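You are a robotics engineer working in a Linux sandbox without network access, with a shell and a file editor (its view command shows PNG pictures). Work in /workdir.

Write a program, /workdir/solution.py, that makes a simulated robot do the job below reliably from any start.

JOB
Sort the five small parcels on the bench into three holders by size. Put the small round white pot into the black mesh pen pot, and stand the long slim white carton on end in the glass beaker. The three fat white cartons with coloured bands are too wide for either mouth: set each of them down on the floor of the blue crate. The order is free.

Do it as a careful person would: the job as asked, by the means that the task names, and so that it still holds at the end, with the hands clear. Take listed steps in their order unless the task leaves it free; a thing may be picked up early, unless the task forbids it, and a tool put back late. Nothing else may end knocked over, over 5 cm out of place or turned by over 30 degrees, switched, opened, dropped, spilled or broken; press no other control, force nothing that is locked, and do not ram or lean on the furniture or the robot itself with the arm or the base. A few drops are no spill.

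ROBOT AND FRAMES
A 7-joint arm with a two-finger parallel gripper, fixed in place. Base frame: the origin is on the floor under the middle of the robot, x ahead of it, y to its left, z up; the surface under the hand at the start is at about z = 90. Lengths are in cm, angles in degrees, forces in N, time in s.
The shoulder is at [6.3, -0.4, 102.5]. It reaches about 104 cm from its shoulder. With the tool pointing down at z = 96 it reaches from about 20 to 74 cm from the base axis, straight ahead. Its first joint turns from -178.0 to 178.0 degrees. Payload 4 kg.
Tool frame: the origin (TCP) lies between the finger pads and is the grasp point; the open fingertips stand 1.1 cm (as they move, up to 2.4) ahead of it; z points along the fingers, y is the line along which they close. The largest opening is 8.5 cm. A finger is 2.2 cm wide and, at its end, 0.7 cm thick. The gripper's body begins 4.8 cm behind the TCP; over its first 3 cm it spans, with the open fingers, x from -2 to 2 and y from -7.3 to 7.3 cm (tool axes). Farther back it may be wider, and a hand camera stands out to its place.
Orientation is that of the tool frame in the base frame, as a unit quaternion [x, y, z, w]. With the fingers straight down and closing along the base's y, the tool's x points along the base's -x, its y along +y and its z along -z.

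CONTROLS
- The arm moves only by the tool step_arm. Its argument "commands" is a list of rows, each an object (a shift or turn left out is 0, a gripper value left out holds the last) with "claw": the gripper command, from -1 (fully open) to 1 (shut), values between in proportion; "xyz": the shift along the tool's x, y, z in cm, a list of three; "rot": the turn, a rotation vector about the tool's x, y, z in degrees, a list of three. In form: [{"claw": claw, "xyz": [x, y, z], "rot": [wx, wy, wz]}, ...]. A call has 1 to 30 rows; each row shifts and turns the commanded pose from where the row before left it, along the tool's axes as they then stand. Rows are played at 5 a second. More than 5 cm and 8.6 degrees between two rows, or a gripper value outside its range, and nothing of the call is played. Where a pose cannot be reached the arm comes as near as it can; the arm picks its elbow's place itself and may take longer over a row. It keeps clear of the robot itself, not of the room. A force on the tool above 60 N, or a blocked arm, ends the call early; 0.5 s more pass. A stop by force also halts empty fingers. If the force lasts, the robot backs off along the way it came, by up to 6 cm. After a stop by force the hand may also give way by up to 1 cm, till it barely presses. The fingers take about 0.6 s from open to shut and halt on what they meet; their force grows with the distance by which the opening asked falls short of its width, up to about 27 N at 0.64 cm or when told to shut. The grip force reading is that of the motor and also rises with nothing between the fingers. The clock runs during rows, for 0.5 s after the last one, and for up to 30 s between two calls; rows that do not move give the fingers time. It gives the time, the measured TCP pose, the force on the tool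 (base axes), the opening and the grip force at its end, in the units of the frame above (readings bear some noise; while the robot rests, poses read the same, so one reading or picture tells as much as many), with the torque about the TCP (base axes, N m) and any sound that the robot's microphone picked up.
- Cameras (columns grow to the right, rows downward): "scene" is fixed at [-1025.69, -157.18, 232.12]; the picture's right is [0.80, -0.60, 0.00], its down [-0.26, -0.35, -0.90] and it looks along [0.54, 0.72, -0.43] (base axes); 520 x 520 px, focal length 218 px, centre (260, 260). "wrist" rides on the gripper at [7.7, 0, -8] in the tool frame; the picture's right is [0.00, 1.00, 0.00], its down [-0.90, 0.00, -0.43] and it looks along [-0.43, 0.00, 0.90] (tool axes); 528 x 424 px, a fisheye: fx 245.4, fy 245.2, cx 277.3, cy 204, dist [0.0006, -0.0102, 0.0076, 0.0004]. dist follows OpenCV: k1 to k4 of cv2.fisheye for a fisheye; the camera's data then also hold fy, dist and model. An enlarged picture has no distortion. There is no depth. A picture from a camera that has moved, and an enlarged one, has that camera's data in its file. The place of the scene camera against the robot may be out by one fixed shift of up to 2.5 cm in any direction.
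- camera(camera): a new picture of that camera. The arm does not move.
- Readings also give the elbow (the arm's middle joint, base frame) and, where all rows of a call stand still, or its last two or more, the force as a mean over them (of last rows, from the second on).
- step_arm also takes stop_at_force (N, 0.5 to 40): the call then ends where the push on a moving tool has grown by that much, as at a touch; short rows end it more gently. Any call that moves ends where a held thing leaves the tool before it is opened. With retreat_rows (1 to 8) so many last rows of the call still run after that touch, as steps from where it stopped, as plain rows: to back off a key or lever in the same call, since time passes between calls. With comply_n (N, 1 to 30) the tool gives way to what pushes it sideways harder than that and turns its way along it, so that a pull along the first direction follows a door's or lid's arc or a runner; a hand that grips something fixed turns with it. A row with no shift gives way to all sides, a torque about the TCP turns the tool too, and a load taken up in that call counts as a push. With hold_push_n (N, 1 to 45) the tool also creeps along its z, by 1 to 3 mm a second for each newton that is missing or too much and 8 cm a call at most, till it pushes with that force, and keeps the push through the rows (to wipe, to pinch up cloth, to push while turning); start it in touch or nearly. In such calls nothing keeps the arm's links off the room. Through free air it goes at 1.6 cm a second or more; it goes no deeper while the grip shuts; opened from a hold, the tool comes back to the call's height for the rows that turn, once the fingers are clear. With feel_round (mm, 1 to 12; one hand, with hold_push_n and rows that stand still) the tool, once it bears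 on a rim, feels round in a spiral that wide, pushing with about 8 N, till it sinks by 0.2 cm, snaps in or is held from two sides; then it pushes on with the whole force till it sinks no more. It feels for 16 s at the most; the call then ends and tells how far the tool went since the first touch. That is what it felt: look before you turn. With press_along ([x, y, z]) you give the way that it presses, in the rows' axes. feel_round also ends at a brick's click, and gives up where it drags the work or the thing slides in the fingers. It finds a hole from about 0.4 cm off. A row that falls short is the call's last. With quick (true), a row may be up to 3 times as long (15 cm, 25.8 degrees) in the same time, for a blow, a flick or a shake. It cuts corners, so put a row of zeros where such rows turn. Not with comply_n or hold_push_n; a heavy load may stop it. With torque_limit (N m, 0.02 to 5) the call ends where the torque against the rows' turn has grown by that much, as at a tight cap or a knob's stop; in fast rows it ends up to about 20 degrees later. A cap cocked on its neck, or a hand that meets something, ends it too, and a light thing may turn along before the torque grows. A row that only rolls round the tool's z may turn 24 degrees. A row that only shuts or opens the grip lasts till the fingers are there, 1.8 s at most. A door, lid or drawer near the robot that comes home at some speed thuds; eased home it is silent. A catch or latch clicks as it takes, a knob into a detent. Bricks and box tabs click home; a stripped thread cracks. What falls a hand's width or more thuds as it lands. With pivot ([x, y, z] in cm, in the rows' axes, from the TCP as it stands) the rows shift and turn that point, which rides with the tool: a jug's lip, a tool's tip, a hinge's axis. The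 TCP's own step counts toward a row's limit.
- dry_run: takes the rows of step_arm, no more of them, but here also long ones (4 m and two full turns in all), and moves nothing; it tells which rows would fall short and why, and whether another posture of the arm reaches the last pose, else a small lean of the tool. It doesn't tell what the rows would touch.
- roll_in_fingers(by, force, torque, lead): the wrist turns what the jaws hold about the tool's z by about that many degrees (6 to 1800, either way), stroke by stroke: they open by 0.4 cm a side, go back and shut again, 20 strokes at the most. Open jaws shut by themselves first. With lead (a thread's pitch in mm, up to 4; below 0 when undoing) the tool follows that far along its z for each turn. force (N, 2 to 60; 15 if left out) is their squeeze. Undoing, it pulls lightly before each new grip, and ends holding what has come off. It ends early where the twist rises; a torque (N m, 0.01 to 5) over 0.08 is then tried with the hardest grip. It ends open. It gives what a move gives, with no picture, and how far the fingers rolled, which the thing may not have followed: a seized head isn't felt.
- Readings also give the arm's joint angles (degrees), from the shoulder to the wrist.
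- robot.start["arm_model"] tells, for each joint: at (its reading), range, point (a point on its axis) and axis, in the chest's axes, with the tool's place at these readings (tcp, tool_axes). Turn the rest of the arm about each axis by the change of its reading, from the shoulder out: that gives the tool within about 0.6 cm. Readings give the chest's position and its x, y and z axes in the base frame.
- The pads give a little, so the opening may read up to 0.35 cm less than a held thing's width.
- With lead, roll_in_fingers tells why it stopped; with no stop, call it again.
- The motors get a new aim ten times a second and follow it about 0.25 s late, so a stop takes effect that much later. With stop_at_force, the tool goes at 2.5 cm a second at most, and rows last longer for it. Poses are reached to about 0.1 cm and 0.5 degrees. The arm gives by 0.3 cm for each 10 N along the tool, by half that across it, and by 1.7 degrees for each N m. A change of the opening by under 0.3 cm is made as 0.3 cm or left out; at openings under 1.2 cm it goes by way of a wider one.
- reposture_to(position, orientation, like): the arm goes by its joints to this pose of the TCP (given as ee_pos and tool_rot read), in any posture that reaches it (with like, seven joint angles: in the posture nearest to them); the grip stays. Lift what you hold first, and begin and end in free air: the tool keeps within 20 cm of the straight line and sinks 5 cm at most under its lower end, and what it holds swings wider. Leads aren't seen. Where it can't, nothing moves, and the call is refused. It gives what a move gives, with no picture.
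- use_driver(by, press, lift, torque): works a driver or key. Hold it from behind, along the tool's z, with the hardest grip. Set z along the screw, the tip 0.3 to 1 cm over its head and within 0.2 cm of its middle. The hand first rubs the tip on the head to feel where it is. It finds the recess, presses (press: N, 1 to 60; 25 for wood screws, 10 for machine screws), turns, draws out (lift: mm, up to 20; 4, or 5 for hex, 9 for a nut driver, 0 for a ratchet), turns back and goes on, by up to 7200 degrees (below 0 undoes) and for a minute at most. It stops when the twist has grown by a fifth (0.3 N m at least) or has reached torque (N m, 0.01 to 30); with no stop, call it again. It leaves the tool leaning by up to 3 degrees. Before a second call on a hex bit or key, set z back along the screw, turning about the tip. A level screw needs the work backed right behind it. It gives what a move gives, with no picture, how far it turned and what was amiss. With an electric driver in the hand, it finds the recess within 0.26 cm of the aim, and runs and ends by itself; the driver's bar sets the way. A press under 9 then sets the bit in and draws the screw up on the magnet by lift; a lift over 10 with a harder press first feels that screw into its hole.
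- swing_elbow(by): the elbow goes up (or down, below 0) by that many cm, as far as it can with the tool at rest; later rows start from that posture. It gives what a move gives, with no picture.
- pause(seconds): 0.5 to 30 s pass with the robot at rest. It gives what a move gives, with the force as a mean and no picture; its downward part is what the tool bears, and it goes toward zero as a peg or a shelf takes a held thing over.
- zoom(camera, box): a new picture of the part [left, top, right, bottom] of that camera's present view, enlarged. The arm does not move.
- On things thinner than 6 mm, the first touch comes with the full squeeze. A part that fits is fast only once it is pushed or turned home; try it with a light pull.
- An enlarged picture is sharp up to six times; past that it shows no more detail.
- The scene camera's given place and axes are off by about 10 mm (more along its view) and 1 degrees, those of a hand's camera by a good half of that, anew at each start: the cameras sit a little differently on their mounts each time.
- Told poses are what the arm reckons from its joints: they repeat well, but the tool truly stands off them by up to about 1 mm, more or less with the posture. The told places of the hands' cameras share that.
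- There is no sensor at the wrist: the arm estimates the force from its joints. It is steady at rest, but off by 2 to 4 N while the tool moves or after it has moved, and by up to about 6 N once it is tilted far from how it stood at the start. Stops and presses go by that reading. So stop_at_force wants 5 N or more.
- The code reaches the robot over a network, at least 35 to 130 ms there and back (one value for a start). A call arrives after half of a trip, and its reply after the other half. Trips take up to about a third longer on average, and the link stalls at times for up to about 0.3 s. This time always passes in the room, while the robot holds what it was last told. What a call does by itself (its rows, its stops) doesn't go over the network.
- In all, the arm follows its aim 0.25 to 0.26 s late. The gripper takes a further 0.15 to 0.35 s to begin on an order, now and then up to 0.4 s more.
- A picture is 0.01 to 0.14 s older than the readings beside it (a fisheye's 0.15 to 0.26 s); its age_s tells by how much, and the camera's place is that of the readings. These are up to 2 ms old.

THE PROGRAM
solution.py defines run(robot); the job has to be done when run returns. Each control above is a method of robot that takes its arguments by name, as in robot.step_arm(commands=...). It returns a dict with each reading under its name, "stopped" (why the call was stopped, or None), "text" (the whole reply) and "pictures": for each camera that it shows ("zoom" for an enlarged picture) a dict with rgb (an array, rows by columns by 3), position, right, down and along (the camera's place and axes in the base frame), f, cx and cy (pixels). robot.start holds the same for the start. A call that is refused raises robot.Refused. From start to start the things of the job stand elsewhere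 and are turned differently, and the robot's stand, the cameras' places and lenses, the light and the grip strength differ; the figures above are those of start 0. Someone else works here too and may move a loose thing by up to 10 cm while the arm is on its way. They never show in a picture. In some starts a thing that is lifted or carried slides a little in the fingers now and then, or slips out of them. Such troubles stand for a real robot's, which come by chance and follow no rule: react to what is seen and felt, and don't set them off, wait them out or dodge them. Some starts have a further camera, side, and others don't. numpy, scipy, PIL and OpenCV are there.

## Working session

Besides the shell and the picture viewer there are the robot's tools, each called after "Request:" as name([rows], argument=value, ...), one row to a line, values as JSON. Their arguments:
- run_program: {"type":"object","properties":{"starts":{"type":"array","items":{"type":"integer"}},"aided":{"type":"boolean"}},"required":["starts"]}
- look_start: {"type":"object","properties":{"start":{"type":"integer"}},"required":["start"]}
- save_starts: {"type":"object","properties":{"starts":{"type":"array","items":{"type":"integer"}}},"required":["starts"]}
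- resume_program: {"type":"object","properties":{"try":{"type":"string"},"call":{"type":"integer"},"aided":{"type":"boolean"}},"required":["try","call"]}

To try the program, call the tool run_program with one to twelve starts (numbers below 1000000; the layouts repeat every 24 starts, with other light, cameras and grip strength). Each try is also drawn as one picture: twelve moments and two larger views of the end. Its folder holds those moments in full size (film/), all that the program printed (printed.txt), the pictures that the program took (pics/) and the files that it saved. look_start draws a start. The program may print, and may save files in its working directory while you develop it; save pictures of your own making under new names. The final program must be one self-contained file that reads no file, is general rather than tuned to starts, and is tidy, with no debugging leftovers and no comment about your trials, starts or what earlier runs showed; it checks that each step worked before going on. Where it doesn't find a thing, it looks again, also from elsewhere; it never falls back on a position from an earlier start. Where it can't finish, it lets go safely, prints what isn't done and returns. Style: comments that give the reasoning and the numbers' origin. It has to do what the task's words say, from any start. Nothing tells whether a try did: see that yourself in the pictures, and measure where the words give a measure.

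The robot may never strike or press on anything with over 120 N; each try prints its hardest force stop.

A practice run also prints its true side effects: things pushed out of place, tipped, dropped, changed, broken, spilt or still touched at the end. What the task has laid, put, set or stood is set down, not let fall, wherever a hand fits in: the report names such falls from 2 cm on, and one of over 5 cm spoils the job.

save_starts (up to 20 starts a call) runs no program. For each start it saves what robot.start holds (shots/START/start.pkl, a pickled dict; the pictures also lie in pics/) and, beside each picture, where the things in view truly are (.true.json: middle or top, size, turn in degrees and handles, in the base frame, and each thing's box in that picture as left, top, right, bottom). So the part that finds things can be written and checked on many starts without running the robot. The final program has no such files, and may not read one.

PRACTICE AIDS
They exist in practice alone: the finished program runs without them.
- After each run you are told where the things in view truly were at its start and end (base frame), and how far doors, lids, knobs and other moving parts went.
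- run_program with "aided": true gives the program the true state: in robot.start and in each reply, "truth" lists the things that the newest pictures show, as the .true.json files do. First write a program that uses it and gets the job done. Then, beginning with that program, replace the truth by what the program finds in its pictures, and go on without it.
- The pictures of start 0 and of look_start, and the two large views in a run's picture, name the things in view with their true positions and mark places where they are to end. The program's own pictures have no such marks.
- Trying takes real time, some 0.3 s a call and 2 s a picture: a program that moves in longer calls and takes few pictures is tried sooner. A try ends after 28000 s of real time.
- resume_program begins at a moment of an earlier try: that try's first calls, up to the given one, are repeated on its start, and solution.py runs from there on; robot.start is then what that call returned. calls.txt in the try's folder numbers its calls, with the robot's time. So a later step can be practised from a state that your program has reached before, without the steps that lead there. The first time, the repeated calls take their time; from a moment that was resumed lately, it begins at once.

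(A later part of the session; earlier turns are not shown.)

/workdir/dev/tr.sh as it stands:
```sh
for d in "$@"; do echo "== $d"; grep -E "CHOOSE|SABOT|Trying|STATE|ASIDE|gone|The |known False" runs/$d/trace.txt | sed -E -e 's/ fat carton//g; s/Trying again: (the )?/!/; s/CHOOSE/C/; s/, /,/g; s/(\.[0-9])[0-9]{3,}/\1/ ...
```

```bash
cd /workdir && cat dev/a_head.py dev/b_arm.py dev/z_log.py; cat runs/016_start37/trace.txt | tail -60 | cut -c1-250
```

```text
"""Sort five parcels into a crate, a pen pot and a beaker, by the wrist camera alone.

Lengths are in cm and angles in degrees unless a name says otherwise. A pose is a pair
(R, p) of a rotation matrix and a place in the base frame. The fixed cameras are not used:
they may stand ten metres away, and their places are known too roughly.
"""
import collections
import contextlib
import copy
import functools
import itertools

import cv2
import numpy as np
from scipy import ndimage
from scipy.optimize import least_squares
from scipy.spatial.transform import Rotation

BENCH = 90.0                          # height of the bench top
UP = np.array([0.0, 0.0, 1.0])
WIDEST = 8.5                          # the gripper's largest opening


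# ---------------------------------------------------------------- geometry

def unit(v):
    v = np.asarray(v, float)
    return v / np.maximum(np.linalg.norm(v, axis=-1, keepdims=True), 1e-9)


def turn(vector):
    """Rotation matrix of a rotation vector given in degrees."""
    return cv2.Rodrigues(np.radians(np.asarray(vector, float)))[0]


def turn_of(R):
    """Rotation vector, in degrees, of a rotation matrix."""
    return Rotation.from_matrix(R).as_rotvec(degrees=True)


def heading(angle):
    return np.array([np.cos(np.radians(angle)), np.sin(np.radians(angle)), 0.0])


def bearing(v):
    return np.degrees(np.arctan2(v[1], v[0]))


def compose(a, b):
    return a[0] @ b[0], a[0] @ b[1] + a[1]


def inverse(a):
    return a[0].T, -a[0].T @ a[1]


def carry(pose, points):
    return points @ pose[0].T + pose[1]


def lifted(pose, height):
    return pose[0], pose[1] + height * UP


def aim(lean, azimuth, roll=0.0):
    """Tool axes that lean from straight down toward an azimuth; at roll 0 the camera is on top."""
    return turn([0, 0, azimuth]) @ turn([0, -lean, 0]) @ np.diag([1.0, -1.0, -1.0]) @ turn([0, 0, roll])


# ---------------------------------------------------------------- the arm

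class Linkage:
    """Closed-form kinematics with the elbow straight above the shoulder-wrist line.

    A posture is (j1, j2, j4, j5, j6, j7); the third joint stays at zero. The arm's
    centimetre offsets are left out, which the margins on the joint ranges allow for.
    """

    def __init__(self, start):
        model = start["arm_model"]
        points = np.array(model["point"]) + start["chest position"]
        self.shoulder = np.append(points[0, :2], points[1, 2])
        self.upper = np.linalg.norm(points[3] - points[1])
        self.fore = np.linalg.norm(points[5] - points[3])
        self.hand = np.linalg.norm(np.array(model["tcp"]) - model["point"][5])
        self.low, self.high = np.array(model["range"])[[0, 1, 3, 4, 5, 6]].T + [[6], [-6]]
        # Stay off the stretched elbow and the straight wrist, where small moves need big swings.
        self.low[2], self.low[4] = 16.0, 12.0

    def solve(self, pose):
        """The posture that reaches a pose, joint ranges aside; None if it is out of reach."""
        R, p = pose
        w = p - self.hand * R[:, 2] - self.shoulder
        a, b = self.upper, self.fore
        bend = (w @ w - a * a - b * b) / (2 * a * b)
        if abs(bend) > 1:
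            return None
        j4 = np.arccos(bend)
        j2 = np.arctan2(np.hypot(w[0], w[1]), w[2]) - np.arctan2(b * np.sin(j4), a + b * bend)
        j1, j2, j4 = bearing(w), np.degrees(j2), np.degrees(j4)
        M = aim(180 - j2 - j4, j1).T @ R
        wrist = np.arctan2(M[1, 2], -M[0, 2]), np.arccos(np.clip(M[2, 2], -1, 1)), np.arctan2(M[2, 1], M[2, 0])
        return np.array([j1, j2, j4, *np.degrees(wrist)])

    def posture(self, pose):
        """As solve, but None also where a joint would be too near its end."""
        q = self.solve(pose)
        return q if q is not None and (q >= self.low).all() and (q <= self.high).all() else None

    def elbow(self, q):
        return self.shoulder + self.upper * aim(180 - q[1], q[0])[:, 2]

    def pose(self, q):
        fore = aim(180 - q[1] - q[2], q[0])
        R = fore @ turn([0, 0, -q[3]]) @ turn([0, -q[4], 0]) @ turn([0, 0, -q[5]])
        return R, self.elbow(q) + self.fore * fore[:, 2] + self.hand * R[:, 2]


def between(a, b, share):
    return a[0] @ turn(share * turn_of(a[0].T @ b[0])), a[1] + share * (b[1] - a[1])


def rows_needed(a, b, shift=4.5, angle=7.5):
    """How many rows, unrounded, lie between two poses (a row may be 5 cm and 8.6 degrees)."""
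    return max(np.linalg.norm(b[1] - a[1]) / shift, np.linalg.norm(turn_of(a[0].T @ b[0])) / angle)


class Arm:
    """The robot's controls, in terms of poses in the base frame."""

    def __init__(self, robot):
        self.robot = robot
        self.linkage = Linkage(robot.start)
        self.note(robot.start)

    def note(self, reply):
        self.reply = reply
        self.pose = Rotation.from_quat(reply["tool_rot"]).as_matrix(), np.array(reply["ee_pos"], float)
        self.joints = np.array(reply["joint angles"], float)
        self.width = reply["gripper_width"]

    def rows(self, poses):
        steps = [compose(inverse(a), b) for a, b in zip([self.pose] + poses, poses)]
        return [{"xyz": p.tolist(), "rot": turn_of(R).tolist()} for R, p in steps]

    def follow(self, path, speed=4.5, **options):
        """Run through poses at about speed cm a row; False if something stopped the arm."""
        path = [self.pose] + list(path)
        marks = np.cumsum([0] + [rows_needed(a, b, speed) + 1e-6 for a, b in zip(path, path[1:])])
        calls = int(marks[-1] / 26) + 1
        for call in range(calls):
            # Each call starts and ends gently, so that a held thing is not jerked.
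            length = marks[-1] / calls
            pace = np.array([0.3, 0.7] + [1.0] * int(length) + [0.7, 0.3] if length > 2 else [1.0] * int(length + 1))
            at = np.interp(length * (call + np.cumsum(pace) / pace.sum()), marks, np.arange(len(path)))
            legs = np.minimum(at.astype(int), len(path) - 2)
            poses = [between(path[leg], path[leg + 1], s - leg) for leg, s in zip(legs, at)]
            self.note(self.robot.step_arm(commands=self.rows(poses), **options))
            if self.reply["stopped"] or rows_needed(self.pose, poses[-1]) > 0.4:
                return False
        return True

    def open_to(self, width):
        """Set the opening (0 shuts with full force). The still rows give the fingers time."""
        claw = float(np.clip(1 - 2 * width / WIDEST, -1, 1))
        self.note(self.robot.step_arm(commands=[{"claw": claw}] * 4))

    def rest(self):
        self.note(self.robot.pause(seconds=0.5))

    def reposture(self, pose):
        """Go to a pose by the joints, into the posture that the linkage stands for; False if refused."""
        like = np.insert(self.linkage.solve(pose), 2, 0.0)
        try:
            self.note(self.robot.reposture_to(position=pose[1].tolist(), like=like.tolist(),
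                                              orientation=Rotation.from_matrix(pose[0]).as_quat().tolist()))
        except self.robot.Refused:
            return False
        return True

    def raise_elbow(self):
        """The arm lets its elbow drift aside as it moves; this brings it back to where the linkage has it."""
        if abs(self.joints[2]) > 15:
            with contextlib.suppress(self.robot.Refused):
                self.note(self.robot.swing_elbow(by=15))


# ================= development harness =================
import pickle, time, builtins
_F = open('trace.txt', 'w')
def print(*a):
    builtins.print(*a, file=_F, flush=True)
    if str(a[0]).startswith(('Not', 'All', 'The ')): builtins.print(*a)
np.set_printoptions(precision=2, suppress=True, linewidth=200)
_TN = {'lens tissue box': FAT, 'sealing ring box': FAT, 'syringe filter box': FAT, 'tube cap box': SLIM, 'weighing pot': POT, 'pen pot': PEN_POT, 'beaker': BEAKER, 'incoming sample crate': CRATE, 'spare detector': INSTRUMENT}
_LOG = []; _TRUTH = {}
SABOTAGE = {FAT: .5, SLIM: .3, POT: .3}; MAXDROPS = 5
class _Spy:
    def __init__(s, r): s.r = r; s.start = r.start; s.Refused = r.Refused; s.t = 0; s.drops = 0; s.rng = np.random.default_rng(int(r.start['pictures']['wrist']['rgb'].sum()))
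    def __getattr__(s, k):
        f = getattr(s.r, k)
        def g(**a):
            if k == 'step_arm' and SABOTAGE and _JOB.hold and list(a) == ['commands'] and len(a['commands']) > 7 and s.drops < MAXDROPS \
                    and np.linalg.norm([c.get('xyz', [0, 0, 0]) for c in a['commands']], axis=1).max() > 1.6 and s.rng.random() < SABOTAGE[_JOB.load.shape]:
                n = s.rng.integers(0, len(a['commands']) - 3); s.drops += 1
                a['commands'] = a['commands'][:n + 3] + [{}] * 2 + [{'claw': 1 - 2 * (_JOB.transfer.grip.width - SQUEEZE) / WIDEST}] + [{}] * 3; a['commands'][n]['claw'] = -1; print('      SABOTAGE', n)
            o = f(**a); s.t = o.get('t', s.t)
            for t in o.get('truth', []):
                if 'centre' in t:
                    old = _TRUTH.get(t['name'])
                    if old and t['name'] in _TN and np.linalg.norm(np.subtract(old['centre'], t['centre'])) > .15 and not (_JOB.load and _JOB.load.shape is _TN[t['name']]):
                        print('      TRUTH', t['name'], old['centre'], old.get('yaw'), '->', t['centre'], 'tilt', t.get('tilt'), t.get('foot_top_z'))
                    _TRUTH[t['name']] = t
            if k == 'camera': s.pic = o['pictures']['wrist']
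            if o.get('stopped'): print('      STOP', k, o['stopped'][:150], o.get('ee_pos'), o.get('force'), o.get('gripper_width'))
            for line in o.get('text', '').split('\n'):
                if 'sound' in line.lower() or 'hear' in line.lower(): print('      SOUND', line[:150])
            return o
        return g
def _err(t):
    c = [np.array(v['centre']) for k, v in _TRUTH.items() if _TN.get(k) is t.shape]
    return min((t.place - x for x in c), key=np.linalg.norm) if c else None
def _wrap(name, after):
    f = getattr(Job, name)
    def g(self, *a, **k):
        before = dict(self.things); t0 = time.time()
        r = f(self, *a, **k); after(self, r, a, before, time.time() - t0); return r
    setattr(Job, name, g)
def _map(self, r, a, before, dt):
    for n in before:
        if n not in self.things: print('   gone', n)
    for n, t in self.things.items():
        if before.get(n) is not t: print(f'   {n}: {t.place} fit {t.fit:.2f} seen {t.seen:.1f} err {_err(t)} up {t.pose[0][2]}')
def _look(self, v, a, before, dt):
    _LOG.append(dict(t=self.robot.t, pic=self.robot.pic, pose=self.arm.pose, width=self.arm.width, joints=self.arm.joints, lens=self.lens, truth=dict(_TRUTH),
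                     things={n: t.pose for n, t in self.things.items()}, load=self.load and (self.load.name, self.load.pose, self.transfer.grip.load.pose)))
    print(f'  look {len(_LOG) - 1} t={self.robot.t:.0f} at {self.arm.pose[1]} j {self.arm.joints.round()} w {self.arm.width}')
    if self.load: _gauge(self, 0, 0, 0, 0)
def _gauge(self, r, a, before, dt):
    c = self.carried()
    print(f'   load like {_LIKE[0]:.2f} fit {_LIKE[1]:.2f} known {self.hold.known} motion {self.hold.motion} err {_err(c)} tilt {np.degrees(np.arccos(c.pose[0][2, 2].clip(-1, 1))):.0f} {[v.get("tilt") for k, v in _TRUTH.items() if _TN.get(k) is self.load.shape]}')
_LIKE = [0]
_hu = Hold.update
def _hu2(self, view, others):
    _hu(self, view, others); _LIKE[:] = [x[0] for x in self.scores(view, self.motion, np.zeros((1, 2)), False)][::-1]
Hold.update = _hu2
_wrap('plan_put', lambda s, r, a, b, dt: print(f'  plan_put {r.pose[1]} fall {r.fall:.1f} cost {r.cost:.1f} {dt:.1f}s')); _wrap('track', _map); _wrap('seek', _map); _wrap('look', _look)
_wrap('chart', lambda s, r, a, b, dt: print('  chart %.1fs' % dt, [(n, t.place, round(t.fit, 2), _err(t)) for n, t in s.things.items() if n in ('crate', 'instrument')]))
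_wrap('first_survey', lambda s, r, a, b, dt: print('lens', s.lens[1], turn_of(s.lens[0])))
_wrap('choose', lambda s, r, a, b, dt: print('CHOOSE %.1fs' % dt, r and ('DRAG', r.thing.name, r.shift) if isinstance(r, Drag) else r and (r.grip.load.name, [float(x) for x in r.grip.form], float(round(r.cost, 1)), float(round(r.pick.opening, 1)), 'holder' if r.plan_put == s.into_holder else 'bench')))
_wrap('lower', lambda s, r, a, b, dt: print(f'  lower to {a[0][1]} short {r:.2f} off {s.arm.pose[1] - a[0][1]} F {s.arm.reply["force"]}'))
_wrap('check_cup', lambda s, r, a, b, dt: print('  in cup', a, s.in_cups))
_wrap('find_missing', lambda s, r, a, b, dt: print('  STATE %.0fs' % dt, [(k[:4], v['centre'], v['tilt']) for k, v in _TRUTH.items() if _TN.get(k) in (FAT, SLIM, POT) and v['tilt']]))
def _mis(s, r, a, b, dt):
    for n, t in s.things.items():
        c = [v for k, v in _TRUTH.items() if _TN.get(k) is t.shape]
        if c and n != 'instrument':
            v = min(c, key=lambda v: np.linalg.norm(t.place - v['centre'])); tilt = np.degrees(np.arccos(t.pose[0][2, 2].clip(-1, 1)))
            if np.linalg.norm(t.place - v['centre']) > .7 or t.shape is not SLIM and abs(tilt - v['tilt']) > 8: print('  STATE MISMATCH', n, t.place, round(tilt), round(t.fit, 2), v['centre'], v['tilt'])
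_wrap('choose', _mis)
_wrap('put_aside', lambda s, r, a, b, dt: print('  PUT ASIDE', s.hold.known, s.blocks))
_re = Arm.raise_elbow
def _re2(self):
    j = self.joints.round(); p = self.pose[1]; _re(self)
    if abs(j[2]) > 15: print('  elbow', j, '->', self.joints.round(), self.pose[1] - p)
Arm.raise_elbow = _re2
_open = Arm.open_to
def _o(self, w):
    _open(self, w); print(f'  open_to {w:.2f} -> {self.width} f {self.reply["finger_force"]}')
Arm.open_to = _o
_init = Job.__init__
def _i(self, robot):
    global _JOB; _JOB = self; _init(self, robot)
Job.__init__ = _i
_run = run
def run(robot):
    spy = _Spy(robot)
    try: _run(spy)
    finally:
        print('end t', spy.t); pickle.dump(_LOG, open('log.pkl', 'wb'))
   first fat carton: [42.2  44.55 94.75] fit 0.91 seen 5.4 err [ 0.   -0.05  0.05] up [0. 0. 1.]
  look 57 t=363 at [ 32.94  -0.05 127.16] j [  6. -18.   3.  83.   2.  93.  -2.] w 8.53
  look 58 t=367 at [ 28.92  26.01 127.95] j [ 23. -13. -16.  80.  -8.  84.   7.] w 8.53
  look 59 t=370 at [ 47.95  11.89 127.04] j [10. -2. -8. 75.  4. 77. -8.] w 8.53
  look 60 t=374 at [ 70.95  -0.07 125.02] j [-1. 22. -1. 54.  0. 66. -0.] w 8.53
  look 61 t=378 at [ 53.97 -13.94 121.02] j [-13.   8.   5.  73.  -1.  74.   2.] w 8.53
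  look 62 t=381 at [ 29.99  -9.89 117.98] j [-15. -18.   5.  98.   2.  85.   0.] w 8.53
   instrument: [ 87.01  44.85 105.5 ] fit 0.85 seen 1.7 err [ 0.11 -0.15  0.5 ] up [0. 0. 1.]
   crate: [47.74 44.8  93.45] fit 0.79 seen 4.0 err [-0.26  0.3  -0.05] up [0. 0. 1.]
   pen pot: [85.89 -2.19 94.9 ] fit 0.84 seen 3.9 err [-0.01 -0.09  0.  ] up [0. 0. 1.]
   beaker: [60.68 -6.44 95.5 ] fit 0.58 seen 5.8 err [ 0.08 -0.14  0.  ] up [0. 0. 1.]
   second fat carton: [53.91 33.68 94.75] fit 0.92 seen 4.0 err [ 0.01 -0.02  0.05] up [ 0. -0.  1.]
   first fat carton: [42.2  44.62 94.75] fit 0.91 seen 4.1 err [0.   0.02 0.05] up [0. 0. 1.]
  chart 12.4s [('instrument', array([ 87.01,  44.85, 105.5 ]), np.float64(0.85), array([ 0.11, -0.15,  0.5 ])), ('crate', array([47.74, 44.8 , 93.45]), np.float64(0.79), array([-0.26,  0.3 , -0.05]))]
  look 63 t=396 at [ 30.06  -4.07 125.03] j [-15. -22.   2.  89.  -6.  92. -10.] w 8.53
  look 64 t=400 at [ 26.08  22.04 126.02] j [ 15. -21. -15.  88. -13.  84. -10.] w 8.53
  look 65 t=404 at [ 45.12   8.11 124.92] j [  0.  -8.  -9.  84.  -2.  74. -25.] w 8.53
  look 66 t=407 at [ 67.96  -4.   123.05] j [ -7.  17.  -2.  65.  -3.  61. -19.] w 8.53
  look 67 t=411 at [ 51.06 -17.99 118.96] j [-20.   6.   5.  80.  -5.  70. -15.] w 8.53
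  look 68 t=414 at [ 27.   -13.96 116.01] j [-25. -20.   9. 103.  -0.  82. -12.] w 8.53
   instrument: [ 86.9   45.09 105.5 ] fit 0.83 seen 1.9 err [-0.    0.09  0.5 ] up [0. 0. 1.]
   crate: [48.15 44.72 93.45] fit 0.80 seen 3.5 err [ 0.15  0.22 -0.05] up [0. 0. 1.]
   pen pot: [85.89 -2.14 94.9 ] fit 0.82 seen 2.9 err [-0.01 -0.04  0.  ] up [0. 0. 1.]
   beaker: [60.64 -6.37 95.5 ] fit 0.61 seen 5.4 err [ 0.04 -0.07  0.  ] up [0. 0. 1.]
   second fat carton: [53.91 33.65 94.75] fit 0.91 seen 3.3 err [ 0.01 -0.05  0.05] up [ 0. -0.  1.]
   first fat carton: [42.2  44.61 94.75] fit 0.89 seen 4.1 err [0.   0.01 0.05] up [0. 0. 1.]
  chart 12.4s [('instrument', array([ 86.9 ,  45.09, 105.5 ]), np.float64(0.83), array([-0.  ,  0.09,  0.5 ])), ('crate', array([48.15, 44.72, 93.45]), np.float64(0.8), array([ 0.15,  0.22, -0.05]))]
  look 69 t=431 at [ 29.     1.91 128.05] j [ -3. -22.  -4.  83.  -1.  97.  23.] w 8.53
  look 70 t=435 at [ 24.89  27.99 129.02] j [ 46. -13. -10.  78.   2.  86.  17.] w 8.53
  look 71 t=439 at [ 44.03  14.07 127.99] j [31. -6.  4. 76.  9. 81.  9.] w 8.53
  look 72 t=443 at [ 66.95   1.96 126.01] j [12. 16. 15. 61. -5. 66. 26.] w 8.53
  look 73 t=446 at [ 50.06 -11.99 122.05] j [ 4.  2. 20. 78. -1. 75. 27.] w 8.53
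  look 74 t=450 at [ 26.    -7.9  118.96] j [  6. -25.  12. 100.   9.  91.  12.] w 8.53
   instrument: [ 86.97  44.98 105.5 ] fit 0.87 seen 1.4 err [ 0.07 -0.02  0.5 ] up [0. 0. 1.]
   crate: [47.98 44.9  93.45] fit 0.75 seen 3.8 err [-0.02  0.4  -0.05] up [0. 0. 1.]
   pen pot: [85.95 -2.18 94.9 ] fit 0.82 seen 4.2 err [ 0.05 -0.08  0.  ] up [0. 0. 1.]
   beaker: [60.72 -6.43 95.5 ] fit 0.65 seen 4.3 err [ 0.12 -0.13  0.  ] up [0. 0. 1.]
   second fat carton: [53.91 33.68 94.75] fit 0.95 seen 3.7 err [ 0.01 -0.02  0.05] up [ 0. -0.  1.]
   first fat carton: [42.24 44.61 94.75] fit 0.99 seen 3.0 err [0.04 0.01 0.05] up [0. 0. 1.]
  chart 12.4s [('instrument', array([ 86.97,  44.98, 105.5 ]), np.float64(0.87), array([ 0.07, -0.02,  0.5 ])), ('crate', array([47.98, 44.9 , 93.45]), np.float64(0.75), array([-0.02,  0.4 , -0.05]))]
The third fat carton cannot be found.
  STATE 115s [('tube', [60.8, -5.9, 95.4], 90)]
CHOOSE 0.0s None
  open_to 8.50 -> 8.53 f 0.0
  look 75 t=465 at [ 32.96  -0.01 127.03] j [  5. -18.   3.  84.   2.  93.  -2.] w 8.53
  look 76 t=469 at [ 29.08  26.   128.01] j [ 22. -12. -17.  80.  -8.  85.   7.] w 8.53
  look 77 t=472 at [ 48.04  11.93 127.02] j [10. -2. -8. 75.  4. 77. -8.] w 8.53
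  look 78 t=476 at [ 70.99   0.05 124.96] j [-1. 22. -2. 54.  1. 67. -0.] w 8.53
  look 79 t=480 at [ 53.97 -13.98 120.98] j [-13.   8.   4.  73.  -2.  74.   2.] w 8.53
  look 80 t=483 at [ 30.04  -9.89 117.9 ] j [-16. -18.   5.  99.   2.  84.   0.] w 8.53
   instrument: [ 86.9   44.96 105.5 ] fit 0.86 seen 1.7 err [ 0.   -0.04  0.5 ] up [0. 0. 1.]
   crate: [47.72 44.86 93.45] fit 0.79 seen 4.0 err [-0.28  0.36 -0.05] up [0. 0. 1.]
   pen pot: [85.9  -2.18 94.9 ] fit 0.85 seen 4.0 err [-0.   -0.08  0.  ] up [0. 0. 1.]
   beaker: [60.65 -6.43 95.5 ] fit 0.59 seen 5.8 err [ 0.05 -0.13  0.  ] up [0. 0. 1.]
   second fat carton: [53.87 33.7  94.75] fit 0.92 seen 4.0 err [-0.03 -0.    0.05] up [ 0. -0.  1.]
   first fat carton: [42.14 44.65 94.75] fit 0.91 seen 4.1 err [-0.06  0.05  0.05] up [0. 0. 1.]
  chart 13.5s [('instrument', array([ 86.9 ,  44.96, 105.5 ]), np.float64(0.86), array([ 0.  , -0.04,  0.5 ])), ('crate', array([47.72, 44.86, 93.45]), np.float64(0.79), array([-0.28,  0.36, -0.05]))]
CHOOSE 0.0s None
Not done: third fat carton
end t 483.4
```

```bash
cd /workdir && cat dev/e_plan.py; sh dev/tr.sh 016_start16 016_start17 016_start18 016_start20 016_start34
```

```text
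# ---------------------------------------------------------------- planning

SAFE_HEIGHT = BENCH + 12.5   # clear of every loose thing (the beaker is 11 high), wherever it is moved
SNUG = 0.2                   # least room for the fingers: sight and arm are each good to about 0.1
RELEASE = 0.35               # inside a cup the jaws open only this much wider than their load
GREATEST_FALL = 4.5          # in a cup too narrow for the hand; a fall over 5 would spoil the job


class Room:
    """What the hand, its load and the forearm have to keep clear of."""

    def __init__(self, linkage, things, landmarks):
        self.linkage, self.things, self.landmarks = linkage, list(things), landmarks
        self.hull = cv2.convexHull(np.array(landmarks, np.float32)) if landmarks else None
        # Posts and a board begin just behind the instrument's back, a bottle 20 to the left of the crate.
        self.back = min([t.place[0] + 19 for t in self.things if t.shape is INSTRUMENT], default=np.inf)
        self.left = min([t.place[1] + 35 for t in self.things if t.shape is CRATE], default=np.inf)

    def without(self, name):
        return Room(self.linkage, [t for t in self.things if t.name != name], self.landmarks)

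    def inland(self, place):
        """How far a place lies within the part that is known to be bench; negative outside."""
        return cv2.pointPolygonTest(self.hull, (float(place[0]), float(place[1])), True)

    def hazard(self, place):
        """How much harm a load would do that fell at a place: onto a cup, onto a parcel or off the bench."""
        harm = 2 * np.clip((1 - self.inland(place)) / 6, 0, 2)
        for thing in self.things:
            if thing.shape not in (CRATE, INSTRUMENT):
                near = np.clip((11 - np.linalg.norm((thing.place - place)[:2])) / 5, 0, 1)
                harm += near * (4 if thing.shape.see_through else 2)
        return harm

    def balls(self, pose, width, load):
        centres, radii = hand_balls(round(width, 1))
        if load:
            centres, radii = np.vstack([centres, load.skin]), np.append(radii, np.zeros(len(load.skin)))
        return carry(pose, centres), radii

    def lowest(self, pose, width, load=None):
        centres, radii = self.balls(pose, width, load)
        return (centres[:, 2] - radii).min()

    def clearance(self, pose, width, load=None):
        """The least gap, counted up to 3; negative if something is touched or the pose is out of reach."""
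        q = self.linkage.solve(pose)
        if q is None:
            return -1.0
        centres, radii = self.balls(pose, width, load)
        # The forearm is 4.5 thick, and the arm may hold its elbow a little aside.
        forearm = np.linspace(pose[1] - self.linkage.hand * pose[0][:, 2], self.linkage.elbow(q), 6)
        centres, radii = np.vstack([centres, forearm]), np.append(radii, np.linspace(6, 9, 6))
        gap = min(3.0, (centres[:, 2] - radii)[radii > 0].min() - BENCH,
                  ([self.back, self.left] - centres[:, :2] - radii[:, None]).min())
        for thing in self.things:
            near = np.linalg.norm(centres - thing.place, axis=1) - radii < np.linalg.norm(thing.shape.half) + 3
            if near.any():
                # The instrument's outline is only known to some millimetres.
                gap = min(gap, (thing.distance(centres[near]) - radii[near]).min() - 0.7 * (thing.shape is INSTRUMENT))
        return gap

    def descent(self, pose, width, load, over):
        """The way straight down to a pose, as (pose to start from, least gap); None if it is barred.

        It starts at the safe height, or, at the end of the reach, at least with everything above over.
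        """
        if self.linkage.posture(pose) is None:
            return None
        lowest = self.lowest(pose, width, load)
        for height in np.linspace(max(SAFE_HEIGHT, over), over, 4):
            hover = lifted(pose, height - lowest)
            if self.linkage.posture(hover) is not None:
                gap = 3.0
                for rise in np.linspace(0, height - lowest, 8):
                    gap = min(gap, self.clearance(lifted(pose, rise), width, load))
                    if gap < 0.5 * SNUG:
                        return None
                return hover, gap
        return None

    def route(self, start, goal, width, load):
        """Legs (lists of poses) from one posture to another: straight by the joints, or up and round."""
        linkage = self.linkage
        ends = [linkage.pose(q) for q in (start, goal)]
        gap = min([1.6] + [self.clearance(pose, width, load) for pose in ends]) - 0.1

        def detours(q, pose):
            raised = [linkage.posture(lifted(pose, height)) for height in (3, 7, 14)]
            tucked = np.array([q[0], -10, 75, q[3] / 2, 85, q[5]])     # hand high and near the base
            return [q] + [r for r in raised if r is not None] + [q + s * (tucked - q) for s in (0.15, 0.3, 0.6, 1)]

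        def leg(a, b):
            poses = [linkage.pose(q) for q in np.linspace(a, b, int(np.abs(b - a).max() / 2.5) + 2)]
            if any(self.clearance(pose, width, load) < gap for pose in poses):
                return np.inf, poses
            # Ways below the safe height count for more, since things may have been moved.
            sag = np.array([max(0, SAFE_HEIGHT - 0.5 - self.lowest(pose, width, load)) for pose in poses[1:]])
            steps = np.array([rows_needed(p, q) for p, q in zip(poses, poses[1:])])
            harm = np.array([self.hazard(carry(pose, load.place)) if load else 0 for pose in poses[1:]])
            return (steps * (1 + 3 * sag + harm)).sum() + 3, poses

        def bent(a, b):
            """The cheapest leg between two postures, straight or, with a load, bowed to one side."""
            legs, (R, middle) = [leg(a, b)], linkage.pose((a + b) / 2)
            across = unit(np.cross(UP, linkage.pose(b)[1] - linkage.pose(a)[1]))
            for offset in (-7, 7, -14, 14) if load else ():
                q = linkage.posture((R, middle + offset * across))
                if q is not None and np.abs(q - (a + b) / 2).max() < 60:
                    (cost_in, first), (cost_out, second) = leg(a, q), leg(q, b)
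                    legs.append((cost_in + cost_out - 1, first + second[1:]))
            return min(legs, key=lambda option: option[0])

        def stub(a, b):
            return (0.0, []) if a is b else leg(a, b)

        outs = [(q, *stub(start, q)) for q in detours(start, ends[0])]
        ins = [(q, *stub(q, goal)) for q in detours(goal, ends[1])]
        best_cost, best = np.inf, None
        for (a, cost_a, out), (b, cost_b, into) in sorted(itertools.product(outs, ins), key=lambda p: p[0][1] + p[1][1]):
            if cost_a + cost_b + rows_needed(linkage.pose(a), linkage.pose(b)) + 3 < best_cost:
                cost, middle = bent(a, b)
                if cost_a + cost + cost_b < best_cost:
                    best_cost, best = cost_a + cost + cost_b, [poses for poses in (out, middle, into) if poses]
        return best


class Grip:
    """A way to hold a thing, laid out for the thing as it is to stand when it is set down.

    stance turns the thing's own axes to that standing frame. There the jaws close along y, the
    tool leans toward +x, and the middle of the fingertips lies ahead of the thing's axis and
    depth under its top.
    """

    def __init__(self, thing, stance, lean, roll, ahead, depth, cost=0.0):
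        half = thing.shape.extent(stance)
        by_cap = thing.shape is POT and stance[2, 2] > 0.5 and depth < CAP_HEIGHT
        self.stance, self.cost = stance, cost
        self.width = 2 * (POT.steps[1][0] if by_cap else half[1])
        R = aim(lean, 0, roll)
        tcp = np.array([ahead, 0, half[2] - depth]) - fingertip(self.width) * R[:, 2]
        self.load = thing.at(inverse((stance.T @ R, stance.T @ tcp)))      # the thing in the tool frame
        self.form = lean, roll, round(ahead, 1), depth, round(self.width, 1), round(half[2], 1)

    def tool(self, thing):
        return compose(thing.pose, inverse(self.load.pose))


def level_grips(thing):
    """Grips from above on a thing that keeps its present side up. Leaning extends the reach."""
    # Up to 3.6 the fingers are thin enough to pass between neighbours.
    depth = min(3.6, 1.3 * thing.shape.extent(thing.stance)[2])
    for yaw, lean, shift in itertools.product(range(0, 360, 90), (0, 12, 24, 36), (0, -1.5, 1.5)):
        stance = turn(yaw * UP) @ thing.stance
        half = thing.shape.extent(stance)
        if 2 * half[1] < WIDEST - 0.4 and abs(shift) < half[0] - 1.5:
            sink = depth - 0.8 * np.sin(np.radians(lean))
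            ahead = shift + 0.5 * sink * np.tan(np.radians(lean))
            yield Grip(thing, stance, lean, 0, ahead, sink, lean / 24 + abs(shift) + 4 * (half[1] > 3.5))


def righting_grips(thing):
    """Grips that give a tipped thing a quarter turn toward upright: the tool leans one way, then the other."""
    turns = [np.eye(3)] if thing.pose[0][2, 2] > -0.5 else [turn([0, 90, 0]), turn([0, -90, 0])]
    yaws = range(0, 360, 90) if thing.pose[0][2, 2] > -0.5 else (0, 180)
    spins = range(0, 360, 30) if thing.shape.is_round and thing.pose[0][2, 2] < -0.5 else (0,)
    for R, yaw, spin, lean, roll in itertools.product(turns, yaws, spins, (45, 35, 55), (0, 180)):
        stance = turn(yaw * UP) @ R @ turn(spin * UP)
        half = thing.shape.extent(stance)
        # The fingertips reach 3 past both faces of the near corner, which then just clears the finger links.
        yield Grip(thing, stance, lean, roll, min(0, 3 - half[0]), min(3, half[2]), 2 + abs(lean - 45) / 15)


def slim_grips(thing):
    """Grips on one end of the slim carton, so that little of the hand has to enter the beaker.

    A lying carton is taken with the tool leaning by 90 degrees less the lean over the beaker.
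    """
    for end, side, lean, roll in itertools.product((-90, 90), range(0, 360, 90), (0, 12, *range(25, 56, 5)), (0, 180)):
        stance = turn(side * UP) @ turn([end, 0, 0])
        yield Grip(thing, stance, lean, roll, min(lean / 60, 0.5), 1.6, abs(lean - 40) / 15 if lean > 12 else 0)


def pot_grips(thing):
    """Grips on the pot's cap, with the pads' lowest corner (1.1 off their middle) just over its shoulder."""
    for yaw, lean, roll in itertools.product(range(0, 360, 15), range(0, 56, 5), (0, 180)):
        if roll == 0 or thing.pose[0][2, 2] < 0.5:
            depth = CAP_HEIGHT - 0.3 - 1.1 * np.sin(np.radians(lean))
            yield Grip(thing, turn(yaw * UP), lean, roll, min(lean / 60, 0.5), depth, lean / 30)


def final_grips(thing):
    """The grips by which a parcel can go straight to its holder."""
    if thing.shape is FAT:
        return level_grips(thing) if thing.upright else righting_grips(thing) if thing.pose[0][2, 2] > -0.5 else []
    return slim_grips(thing) if thing.shape is SLIM else pot_grips(thing)


Move = collections.namedtuple("Move", "cost pose hover opening fall", defaults=(0.0,))


def strain(linkage, pose):
    """A small cost for postures far from the arm's easy middle."""
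    q = linkage.solve(pose)
    return (q[3] / 90) ** 2 + (q[5] / 170) ** 2 + max(0, 30 - q[2]) / 30


def plan_pick(room, thing, grip):
    """The way down to a grip with the widest opening that the neighbours allow."""
    pose = grip.tool(thing)
    if abs(pose[0][2, 1]) > (0.4 if thing.askew else 0.05) or pose[0][2, 2] > -0.4:      # jaws level, fingers downward
        return None
    moves = []
    for spare in (2.4, 1.7, 1.0):
        opening = min(grip.width + spare, WIDEST)
        way = room.descent(pose, opening, None, thing.top + 1.5)
        if way and way[1] > SNUG - 0.05:
            moves.append(Move(0.6 / min(way[1], 1.0) + strain(room.linkage, pose), pose, way[0], opening))
            if way[1] > 0.7:
                break
    return min(moves, key=lambda move: move.cost, default=None)


def plan_set_down(room, load, grip, spots, yaws, over, stance=None):
    """The best way to stand the load on one of some spots (x, y, height of the floor)."""
    stance = grip.stance if stance is None else stance
    half = load.shape.extent(stance)
    opening = min(grip.width + 1.4, WIDEST)
    options = []
    for spot, (yaw, cost) in itertools.product(spots, yaws):
        pose = compose((turn(yaw * UP) @ stance, spot + half[2] * UP), inverse(load.pose))
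        if room.linkage.posture(pose) is not None:
            options.append((cost + strain(room.linkage, pose), pose))
    best = None
    for cost, pose in sorted(options, key=lambda option: option[0]):
        if best and cost > best.cost:
            break
        # The gaps are judged from 1 cm up, where the floor itself no longer counts.
        way = room.descent(lifted(pose, 1.0), opening, load, over)
        if way and way[1] > 0.6 and room.clearance(pose, opening) > 0.3:
            move = Move(cost + 3 * (1 - min(way[1], 1)) + (way[0][1][2] - pose[1][2] < SAFE_HEIGHT - BENCH - 1), pose, way[0], opening)
            best = min(best or move, move, key=lambda m: m.cost)
    return best


def onto_bench(spots, yaws=range(0, 360, 30), stance=None):
    """A planner that stands a load on the bench, at one of some spots and turns."""
    return functools.partial(plan_set_down, spots=spots, yaws=[(yaw, 0) for yaw in yaws], over=BENCH + 4, stance=stance)


def plan_crate(room, load, grip, crate):
    """Six spots leave room for the fingers round each carton, however it is turned; the rest are spares."""
    yaw = bearing(crate.pose[0][:, 0])
    yaws = [(yaw + a, 0.7 * (a % 90 > 0)) for a in range(0, 360, 45)]
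    floor = HOLDER_FLOOR - CRATE.half[2]
    for xs, ys in (((-5.8, 5.8), (-10.8, 0, 10.8)), ((-6.5, -3, 0, 3, 6.5), np.linspace(-11.5, 11.5, 7))):
        spots = carry(crate.pose, np.array([(x, y, floor) for x in xs for y in ys]))
        move = plan_set_down(room, load, grip, spots, yaws, crate.top + 1.5)
        if move:
            return move
    return None


def plan_cup(room, load, grip, cup):
    """Lower the load as far into a cup as the fingers fit, with room to open them.

    Leaning fingers go deeper if the load is moved away from the side that they come from.
    """
    opening = grip.width + RELEASE
    half = load.shape.extent(grip.stance)
    stand = (BENCH + HOLDER_FLOOR + half[2]) * UP
    centres, radii = hand_balls(round(opening, 1))
    probe = cup.at((np.eye(3), cup.place * UP))
    entries = []
    for tilt, shift in itertools.product((0, -5, 5, -10, 10), np.arange(-0.4, 1.1, 0.2)):
        pose = compose((turn([0, tilt, 0]) @ grip.stance, stand + [shift, 0, 0]), inverse(load.pose))
        # The load itself should pass the rim with more to spare than the fingers.
        if np.hypot(*carry(pose, load.skin)[:, :2].T).max() > cup.shape.bore - 0.65:
            continue
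        falls = np.arange(GREATEST_FALL, 0.05, -0.1)
        hand = carry(pose, centres[centres[:, 2] > -9]) + falls[:, None, None] * UP
        fits = np.cumprod((probe.distance(hand) - radii[centres[:, 2] > -9]).min(1) > SNUG) > 0
        if fits[0]:
            fall = falls[fits][-1]
            entries.append((2 * fall + abs(tilt) / 3 + 0.4 * abs(shift), lifted(pose, fall), fall, tilt))
    # For each tilt only the deepest entry is worth trying from all sides.
    entries = {tilt: (cost, pose, fall) for cost, pose, fall, tilt in sorted(entries, key=lambda e: -e[0])}
    best, others = None, room.without(cup.name)
    for (cost, entry, fall), yaw in itertools.product(entries.values(), range(0, 360, 10)):
        pose = compose((turn(yaw * UP), cup.place * [1, 1, 0]), entry)
        if room.linkage.posture(pose) is not None and (not best or cost + strain(room.linkage, pose) < best.cost):
            way = others.descent(pose, opening, load, cup.top + 1.0)
            if way and way[1] > 0.5:
                move = Move(cost + strain(room.linkage, pose) + 1.5 / min(way[1], 1.5), pose, way[0], opening, fall)
                best = min(best or move, move, key=lambda m: m.cost)
    return best


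Transfer = collections.namedtuple("Transfer", "cost thing grip pick put plan_put")


def plan_transfer(room, thing, grips, plan_put):
    """The cheapest grip that can be both taken and put down, or None."""
    puts, best_cost, best = {}, np.inf, None
    for grip in sorted(grips, key=lambda grip: grip.cost):
        if grip.cost > best_cost or puts.get(grip.form, True) is None:
            continue
        pick = plan_pick(room, thing, grip)
        if pick:
            if grip.form not in puts:
                puts[grip.form] = plan_put(room.without(thing.name), grip.load, grip)
            put = puts[grip.form]
            if put and grip.cost + pick.cost + put.cost < best_cost:
                best_cost = grip.cost + pick.cost + put.cost
                # What stands nearest to its goal goes first, so that less is carried over other things.
                way = np.linalg.norm(carry(put.pose, grip.load.place) - thing.place)
                best = Transfer(best_cost + 0.05 * way, thing, grip, pick, put, plan_put)
    return best


Drag = collections.namedtuple("Drag", "cost thing press hover shift")
DRAG_OPENING = 1.5      # both fingertips then fit on the pot's cap


def plan_drag(room, thing):
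    """Fingertips on its top draw a hemmed-in parcel to where it has more room, but not toward the bench's edge."""
    room, inland = room.without(thing.name), min(0, room.inland(thing.place))
    # Gaps are measured 4 over the bench, and so count up to the 3.5 down to the crate's floor.
    outline = thing.skin * [1, 1, 0] + (BENCH + 4) * UP

    def gap(shift):
        return min([3.4] + [other.distance(outline + shift).min() for other in room.things])

    shifts, now = [], gap(np.zeros(3))
    for distance, side in itertools.product((2, 3.5, 5, 7, 10), range(0, 360, 30)):
        shift = distance * heading(side)
        gaps = [gap(share * shift) for share in np.linspace(0, 1, int(distance) + 1)]
        if min(gaps) > min(now, 0.6) - 0.1 and gaps[-1] > now + 0.5 and room.inland(thing.place + shift) >= inland:
            shifts.append((0.1 * distance - gaps[-1], shift))
    for cost, shift in sorted(shifts, key=lambda option: option[0])[:8]:
        # A carton that is drawn by a point behind its middle does not tip.
        touch = np.append(thing.skin[thing.skin[:, 2] > thing.top - 0.3, :2].mean(0), thing.top)
        touch -= unit(shift) * (not thing.shape.is_round and not thing.askew)
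        ways = []
        for lean, azimuth, roll in itertools.product((0, 15, 30), range(0, 360, 45), (0, 180)):
            R = aim(lean, azimuth, roll)
            press = R, touch + 1.1 * np.sign(lean * R[2, 0]) * R[:, 0] - fingertip(DRAG_OPENING) * R[:, 2]
            ends = [room.descent((R, press[1] + s), DRAG_OPENING, None, thing.top + 1.5) for s in (0, shift)]
            if all(ends) and (least := min(end[1] for end in ends)) > 0.4:
                ways.append(Drag(cost + lean / 30 + 1 / least + strain(room.linkage, press), thing, press, ends[0][0], shift))
        if ways:
            return min(ways, key=lambda way: way.cost)
    return None
== 016_start16
C 0.2s ('first',[0,0,0,3.6,6,4.2],1.9,8.4,'holder')
C 0.2s ('third',[12,0,0.4,3.4,6,4.2],3,8.4,'holder')
C 0.1s ('second',[12,0,0.4,3.4,6,4.2],2.9,8.4,'holder')
C 1.0s ('pot',[35,0,0.5,0.7,3.5,2.6],11.3,5.9,'holder')|STATE 12s []
C 0.4s ('slim carton',[45,0,0.5,1.6,4,5],8.5,6.4,'holder')
C 0.0s None
C 0.0s None|
== 016_start17
C 0.2s ('first',[0,0,0,3.6,6,4.2],2.9,8.4,'holder')
C 0.1s ('third',[0,0,0,3.6,6,4.2],2.7,8.4,'holder')|!third slipped out.|STATE 11s []
C 0.0s ('third',[0,0,0,3.6,6,4.2],1.9,8.4,'holder')|!third slipped out.|STATE 9s []
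C 0.0s ('third',[0,0,0,3.6,6,4.2],1.2,8.4,'holder')
C 0.0s ('second',[0,0,0,3.6,6,4.2],2.3,8.4,'holder')|!second slipped out.|STATE 10s []
C 0.4s ('second',[0,0,0,3.6,8,4.2],7.8,8.5,'holder')
C 2.5s ('pot',[5,0,0.1,1.2,3.5,2.6],6.5,5.9,'holder')
C 0.3s ('slim carton',[50,0,0.5,1.6,4,5],9.4,6.4,'holder')|STATE 16s []
C 0.0s None
C 0.0s None|
== 016_start18
C 0.1s ('first',[0,0,0,3.6,6,4.2],1.6,8.4,'holder')|!first slipped out.|STATE 8s []
C 0.3s ('first',[0,0,0,3.6,8,4.2],7.4,8.5,'holder')
C 0.1s ('second',[0,0,0,3.6,6,4.2],1.8,8.4,'holder')|STATE MISMATCH crate [51.2  39.99 93.45] 0 0.73 [51.9,40,93.5] 0|!crate is not where it was.
C 0.1s ('second',[0,0,0,3.6,6,4.2],1.8,8.4,'holder')|SABOTAGE 2|!second slipped out.|STATE 11s []
C 0.1s ('second',[0,0,0,3.6,6,4.2],1.5,8.4,'holder')|SABOTAGE 2|!second slipped out.|STATE 10s [('seal',[44.9,9.7,93],90)]
C 0.1s ('third',[0,0,0,3.6,6,4.2],2.4,8.4,'holder')|SABOTAGE 8|!third slipped out.|STATE 10s [('seal',[44.8,9.5,93],90),('syri',[56.8,12.3,94],90)]
C 0.3s ('third',[45,0,-1,3,6,4.2],5.6,8.4,'holder')|SABOTAGE 25|!rows must be a list of 1 to 30 entries.|SABOTAGE 10|!third slipped out.|STATE 10s [('seal',[44.8,9.5,93],90)]
C 0.0s ('third',[0,0,0,3.6,6,4.2],1.3,8.4,'holder')
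C 0.2s ('second',[45,0,-0,3,8,4.2],7.2,8.5,'holder')|STATE MISMATCH crate [51.82 39.22 93.45] 0 0.69 [51.9,40,93.5] 0|gone first|!first is not where it was.|STATE 16s [('seal',[53.7,30.3,110.6],35)]|gone first|!first is not where it was.|STATE 18s [('seal',[53.7,30.2,110.6],35)]|!second slipped out.|STATE 12s []
C 0.1s ('second',[0,0,0,3.6,6,4.2],1.3,7,'holder')
C 1.4s ('pot',[25,0,0.4,0.8,3.5,2.6],9.2,5.9,'holder')
C 0.3s ('slim carton',[45,0,0.5,1.6,4,5],9.4,6.4,'holder')
C 0.0s None
C 0.0s None|
== 016_start20
C 0.1s ('second',[0,0,0,3.6,6,4.2],1.5,8.4,'holder')|gone second|!second is not where it was.|STATE 8s []
C 0.1s ('second',[0,0,0,3.6,6,4.2],1.5,8.4,'holder')
C 0.1s ('first',[0,0,0,3.6,6,4.2],1.7,8.4,'holder')
C 0.1s ('third',[0,0,0,3.6,6,4.2],2.9,8.4,'holder')|SABOTAGE 1|!third slipped out.|STATE 9s [('syri',[55.7,8.7,93],90)]
C 2.9s ('pot',[5,0,0.1,1.2,3.5,2.6],6.2,5.9,'holder')|SABOTAGE 0|!pot slipped out.|STATE 9s [('weig',[53.9,-2.8,92.4],90),('syri',[55.7,8.7,93],90)]
C 1.8s ('pot',[40,0,0.5,0.6,3.5,2.6],12.7,5.9,'holder')|SABOTAGE 4|!pot slipped out.|STATE 15s [('syri',[55.7,8.7,93],90)]
C 2.5s ('pot',[5,0,0.1,1.2,3.5,2.6],6.7,5.9,'holder')
C 0.3s ('slim carton',[45,0,0.5,1.6,4,5],8,6.4,'holder')
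C 0.3s ('third',[0,0,0,3.6,8,3],6.8,8.5,'bench')
C 0.1s ('third',[45,180,-0,3,8,4.2],8,8.5,'holder')
C 0.0s None
C 0.0s None|
== 016_start34
C 0.1s ('first',[0,0,0,3.6,6,4.2],1.5,8.4,'holder')
C 0.1s ('third',[0,0,0,3.6,6,4.2],2.8,8.4,'holder')
C 0.0s ('second',[0,0,0,3.6,6,4.2],2.6,8.4,'holder')
C 1.5s ('pot',[30,0,0.5,0.7,3.5,2.6],10.5,5.9,'holder')|SABOTAGE 2|!pot slipped out.|STATE 22s [('weig',[73.4,-3.8,92.4],90)]
C 0.4s ('slim carton',[45,0,0.5,1.6,4,5],8,6.4,'holder')
C 1.1s ('pot',[0,0,0,3.094,5.3,2.4],1.5,7.6,'bench')
C 1.0s ('pot',[30,180,0.5,0.7,3.5,2.6],12.2,5.9,'holder')
C 0.0s None
C 0.0s None|
```

```bash
cd /workdir && grep -n "SABOTAGE" -B14 -A12 runs/016_start37/trace.txt | tail -62 | cut -c1-220; ls runs/016_start37; cat runs/016_start37/printed.txt | head -40 | cut -c1-400
```

```text
73-   slim carton: [55.22  5.55 92.  ] fit 0.69 seen 0.7 err [-0.08  0.05  0.  ] up [0. 0. 1.]
74-  lower to [ 45.04  -7.95 101.22] short 0.01 off [ 0.02 -0.01  0.01] F [-1.0, -0.1, 3.1]
75-  look 21 t=132 at [ 45.06  -7.96 101.26] j [ 10.  15.  27.  97.  -7.  70. -82.] w 8.43
76-   third fat carton: [45.02 -7.93 94.25] fit 0.84 seen 1.0 err [-0.08  0.07  0.05] up [0. 0. 1.]
77-   beaker: [60.99 -6.28 95.5 ] fit 0.66 seen 0.8 err [0.39 0.02 0.  ] up [0. 0. 1.]
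78-   slim carton: [55.29  5.6  92.  ] fit 0.71 seen 0.7 err [-0.01  0.1   0.  ] up [0. 0. 1.]
79-  lower to [ 45.02  -7.93 101.22] short -0.06 off [ 0.05 -0.03 -0.06] F [-1.0, -0.4, 1.7]
80-  lower to [45.02 -7.93 96.81] short 0.05 off [-0.07  0.01  0.05] F [-0.4, -1.6, 2.6]
81-      TRUTH syringe filter box [45.1, -8.0, 94.2] -100.0 -> [44.9, -8.0, 94.2] tilt 0 [90.0, 98.5]
82-  open_to 5.45 -> 5.98 f 17.9
83-  look 22 t=138 at [44.94 -7.92 96.88] j [  9.  18.  27. 102.  -9.  62. -80.] w 5.98
84-  look 23 t=142 at [ 44.99  -7.86 109.24] j [ 10.  12.  27.  85.  -6.  84. -83.] w 5.98
85-   load like 1.00 fit 0.89 known True motion [0. 0. 0.] err [-0.02  0.04  0.08] tilt 0 [0, 0, 0]
86-  plan_put [42.26 33.63 97.31] fall 0.0 cost 0.1 0.0s
87:      SABOTAGE 4
88-      SOUND heard: thud
89-Trying again: the third fat carton slipped out.
90-  open_to 8.50 -> 8.53 f 0.1
91-  look 24 t=152 at [ 43.93  20.74 112.2 ] j [ 49.  15.   4.  80.  24.  87. -95.] w 8.53
92-  look 25 t=156 at [ 29.77   7.93 112.22] j [  53.  -11.    3.  108.   25.   88. -100.] w 8.53
93-  look 26 t=159 at [ 47.79   2.2  112.26] j [ 37.   5.  19.  93.  22.  73. -71.] w 8.53
94-   beaker: [60.64 -6.38 95.5 ] fit 0.71 seen 2.3 err [ 0.04 -0.08  0.  ] up [0. 0. 1.]
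95-   slim carton: [55.19  5.5  92.  ] fit 0.85 seen 2.9 err [-0.11  0.    0.  ] up [0. 0. 1.]
96-   third fat carton: [37.56 -0.53 93.  ] fit 0.76 seen 2.8 err [-0.14 -0.03  0.  ] up [ 0. -1. -0.]
97-  STATE 8s [('syri', [37.7, -0.5, 93.0], 90)]
98-CHOOSE 1.1s ('pot', [30.0, 0.0, 0.5, 0.7999999999999999, 3.5, 2.6], 9.7, 5.9, 'holder')
99-  open_to 5.90 -> 5.92 f 0.0
--
177-CHOOSE 0.2s ('third fat carton', [55.0, 180.0, -0.0, 3.0, 8.0, 4.2], 9.5, 8.5, 'holder')
178-  open_to 8.50 -> 8.53 f 0.1
179-  look 47 t=294 at [ 51.02  11.88 103.98] j [ 24.   3.   1. 115.  25.  32. -42.] w 8.53
180-   third fat carton: [52.95 11.86 93.  ] fit 1.08 seen 1.0 err [-0.15 -0.14  0.  ] up [ 0. -1.  0.]
181-  lower to [50.95 11.86 98.99] short 0.00 off [ 0.07 -0.03  0.  ] F [-0.4, -0.9, 0.6]
182-  look 48 t=299 at [51.02 11.84 99.01] j [ 26.   7.   3. 122.  36.  22. -54.] w 8.53
183-   third fat carton: [52.99 11.86 93.  ] fit 1.04 seen 1.0 err [-0.11 -0.14  0.  ] up [ 0. -1.  0.]
184-  lower to [50.99 11.86 98.99] short 0.02 off [ 0.03 -0.02  0.02] F [-0.3, -0.9, 1.0]
185-  lower to [50.99 11.86 94.08] short -0.03 off [-0.12 -0.03 -0.03] F [-0.2, -1.6, 1.2]
186-  open_to 7.45 -> 7.99 f 18.1
187-  look 49 t=305 at [50.86 11.85 94.07] j [ 34.  13.  12. 128.  53.  12. -72.] w 7.99
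188-  look 50 t=309 at [ 50.86  11.96 106.62] j [ 23.   1.  -1. 112.  22.  36. -38.] w 7.99
189-   load like 1.00 fit 0.54 known True motion [0. 0. 0.] err [-0.34 -0.03  0.04] tilt 90 [0, 0, 90]
190-  plan_put [41.1  55.22 96.75] fall 0.0 cost 1.4 0.0s
191:      SABOTAGE 21
192-      SOUND heard: thud, thud
193:      SABOTAGE 4
194-Trying again: the third fat carton slipped out.
195-  open_to 8.50 -> 8.53 f 0.0
196-  look 51 t=335 at [ 31.97  60.29 113.  ] j [ 68.  46. -16.  25.  22.  99. -40.] w 8.53
197-  look 52 t=339 at [ 31.71  44.28 112.15] j [ 68.  22.  -9.  71.  28.  84. -82.] w 8.53
198-  look 53 t=342 at [ 50.74  52.67 111.78] j [ 62.  44.  -3.  39.  35.  84. -67.] w 8.53
199-   crate: [47.9  44.41 93.45] fit 0.88 seen 2.6 err [-0.1  -0.09 -0.05] up [0. 0. 1.]
200-   second fat carton: [53.87 33.6  94.75] fit 0.97 seen 2.9 err [-0.03 -0.1   0.05] up [ 0. -0.  1.]
201-   first fat carton: [42.15 44.55 94.75] fit 0.99 seen 2.7 err [-0.05 -0.05  0.05] up [0. 0. 1.]
202-  look 54 t=348 at [ 41.87  40.72 112.95] j [ 39.  22. -20.  67.  14.  78. -27.] w 8.53
203-  look 55 t=352 at [ 46.9   61.3  111.69] j [ 45.  38. -26.  53.  22.  57. -10.] w 8.53
204-  look 56 t=355 at [ 28.85  51.15 112.24] j [ 49.  19. -28.  78.  18.  62. -22.] w 8.53
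205-   crate: [47.92 44.39 93.45] fit 0.88 seen 4.8 err [-0.08 -0.11 -0.05] up [0. 0. 1.]
calls.txt
film
film.png
log.pkl
pics
printed.txt
solution.py
trace.txt
The third fat carton cannot be found.
Not done: third fat carton
```

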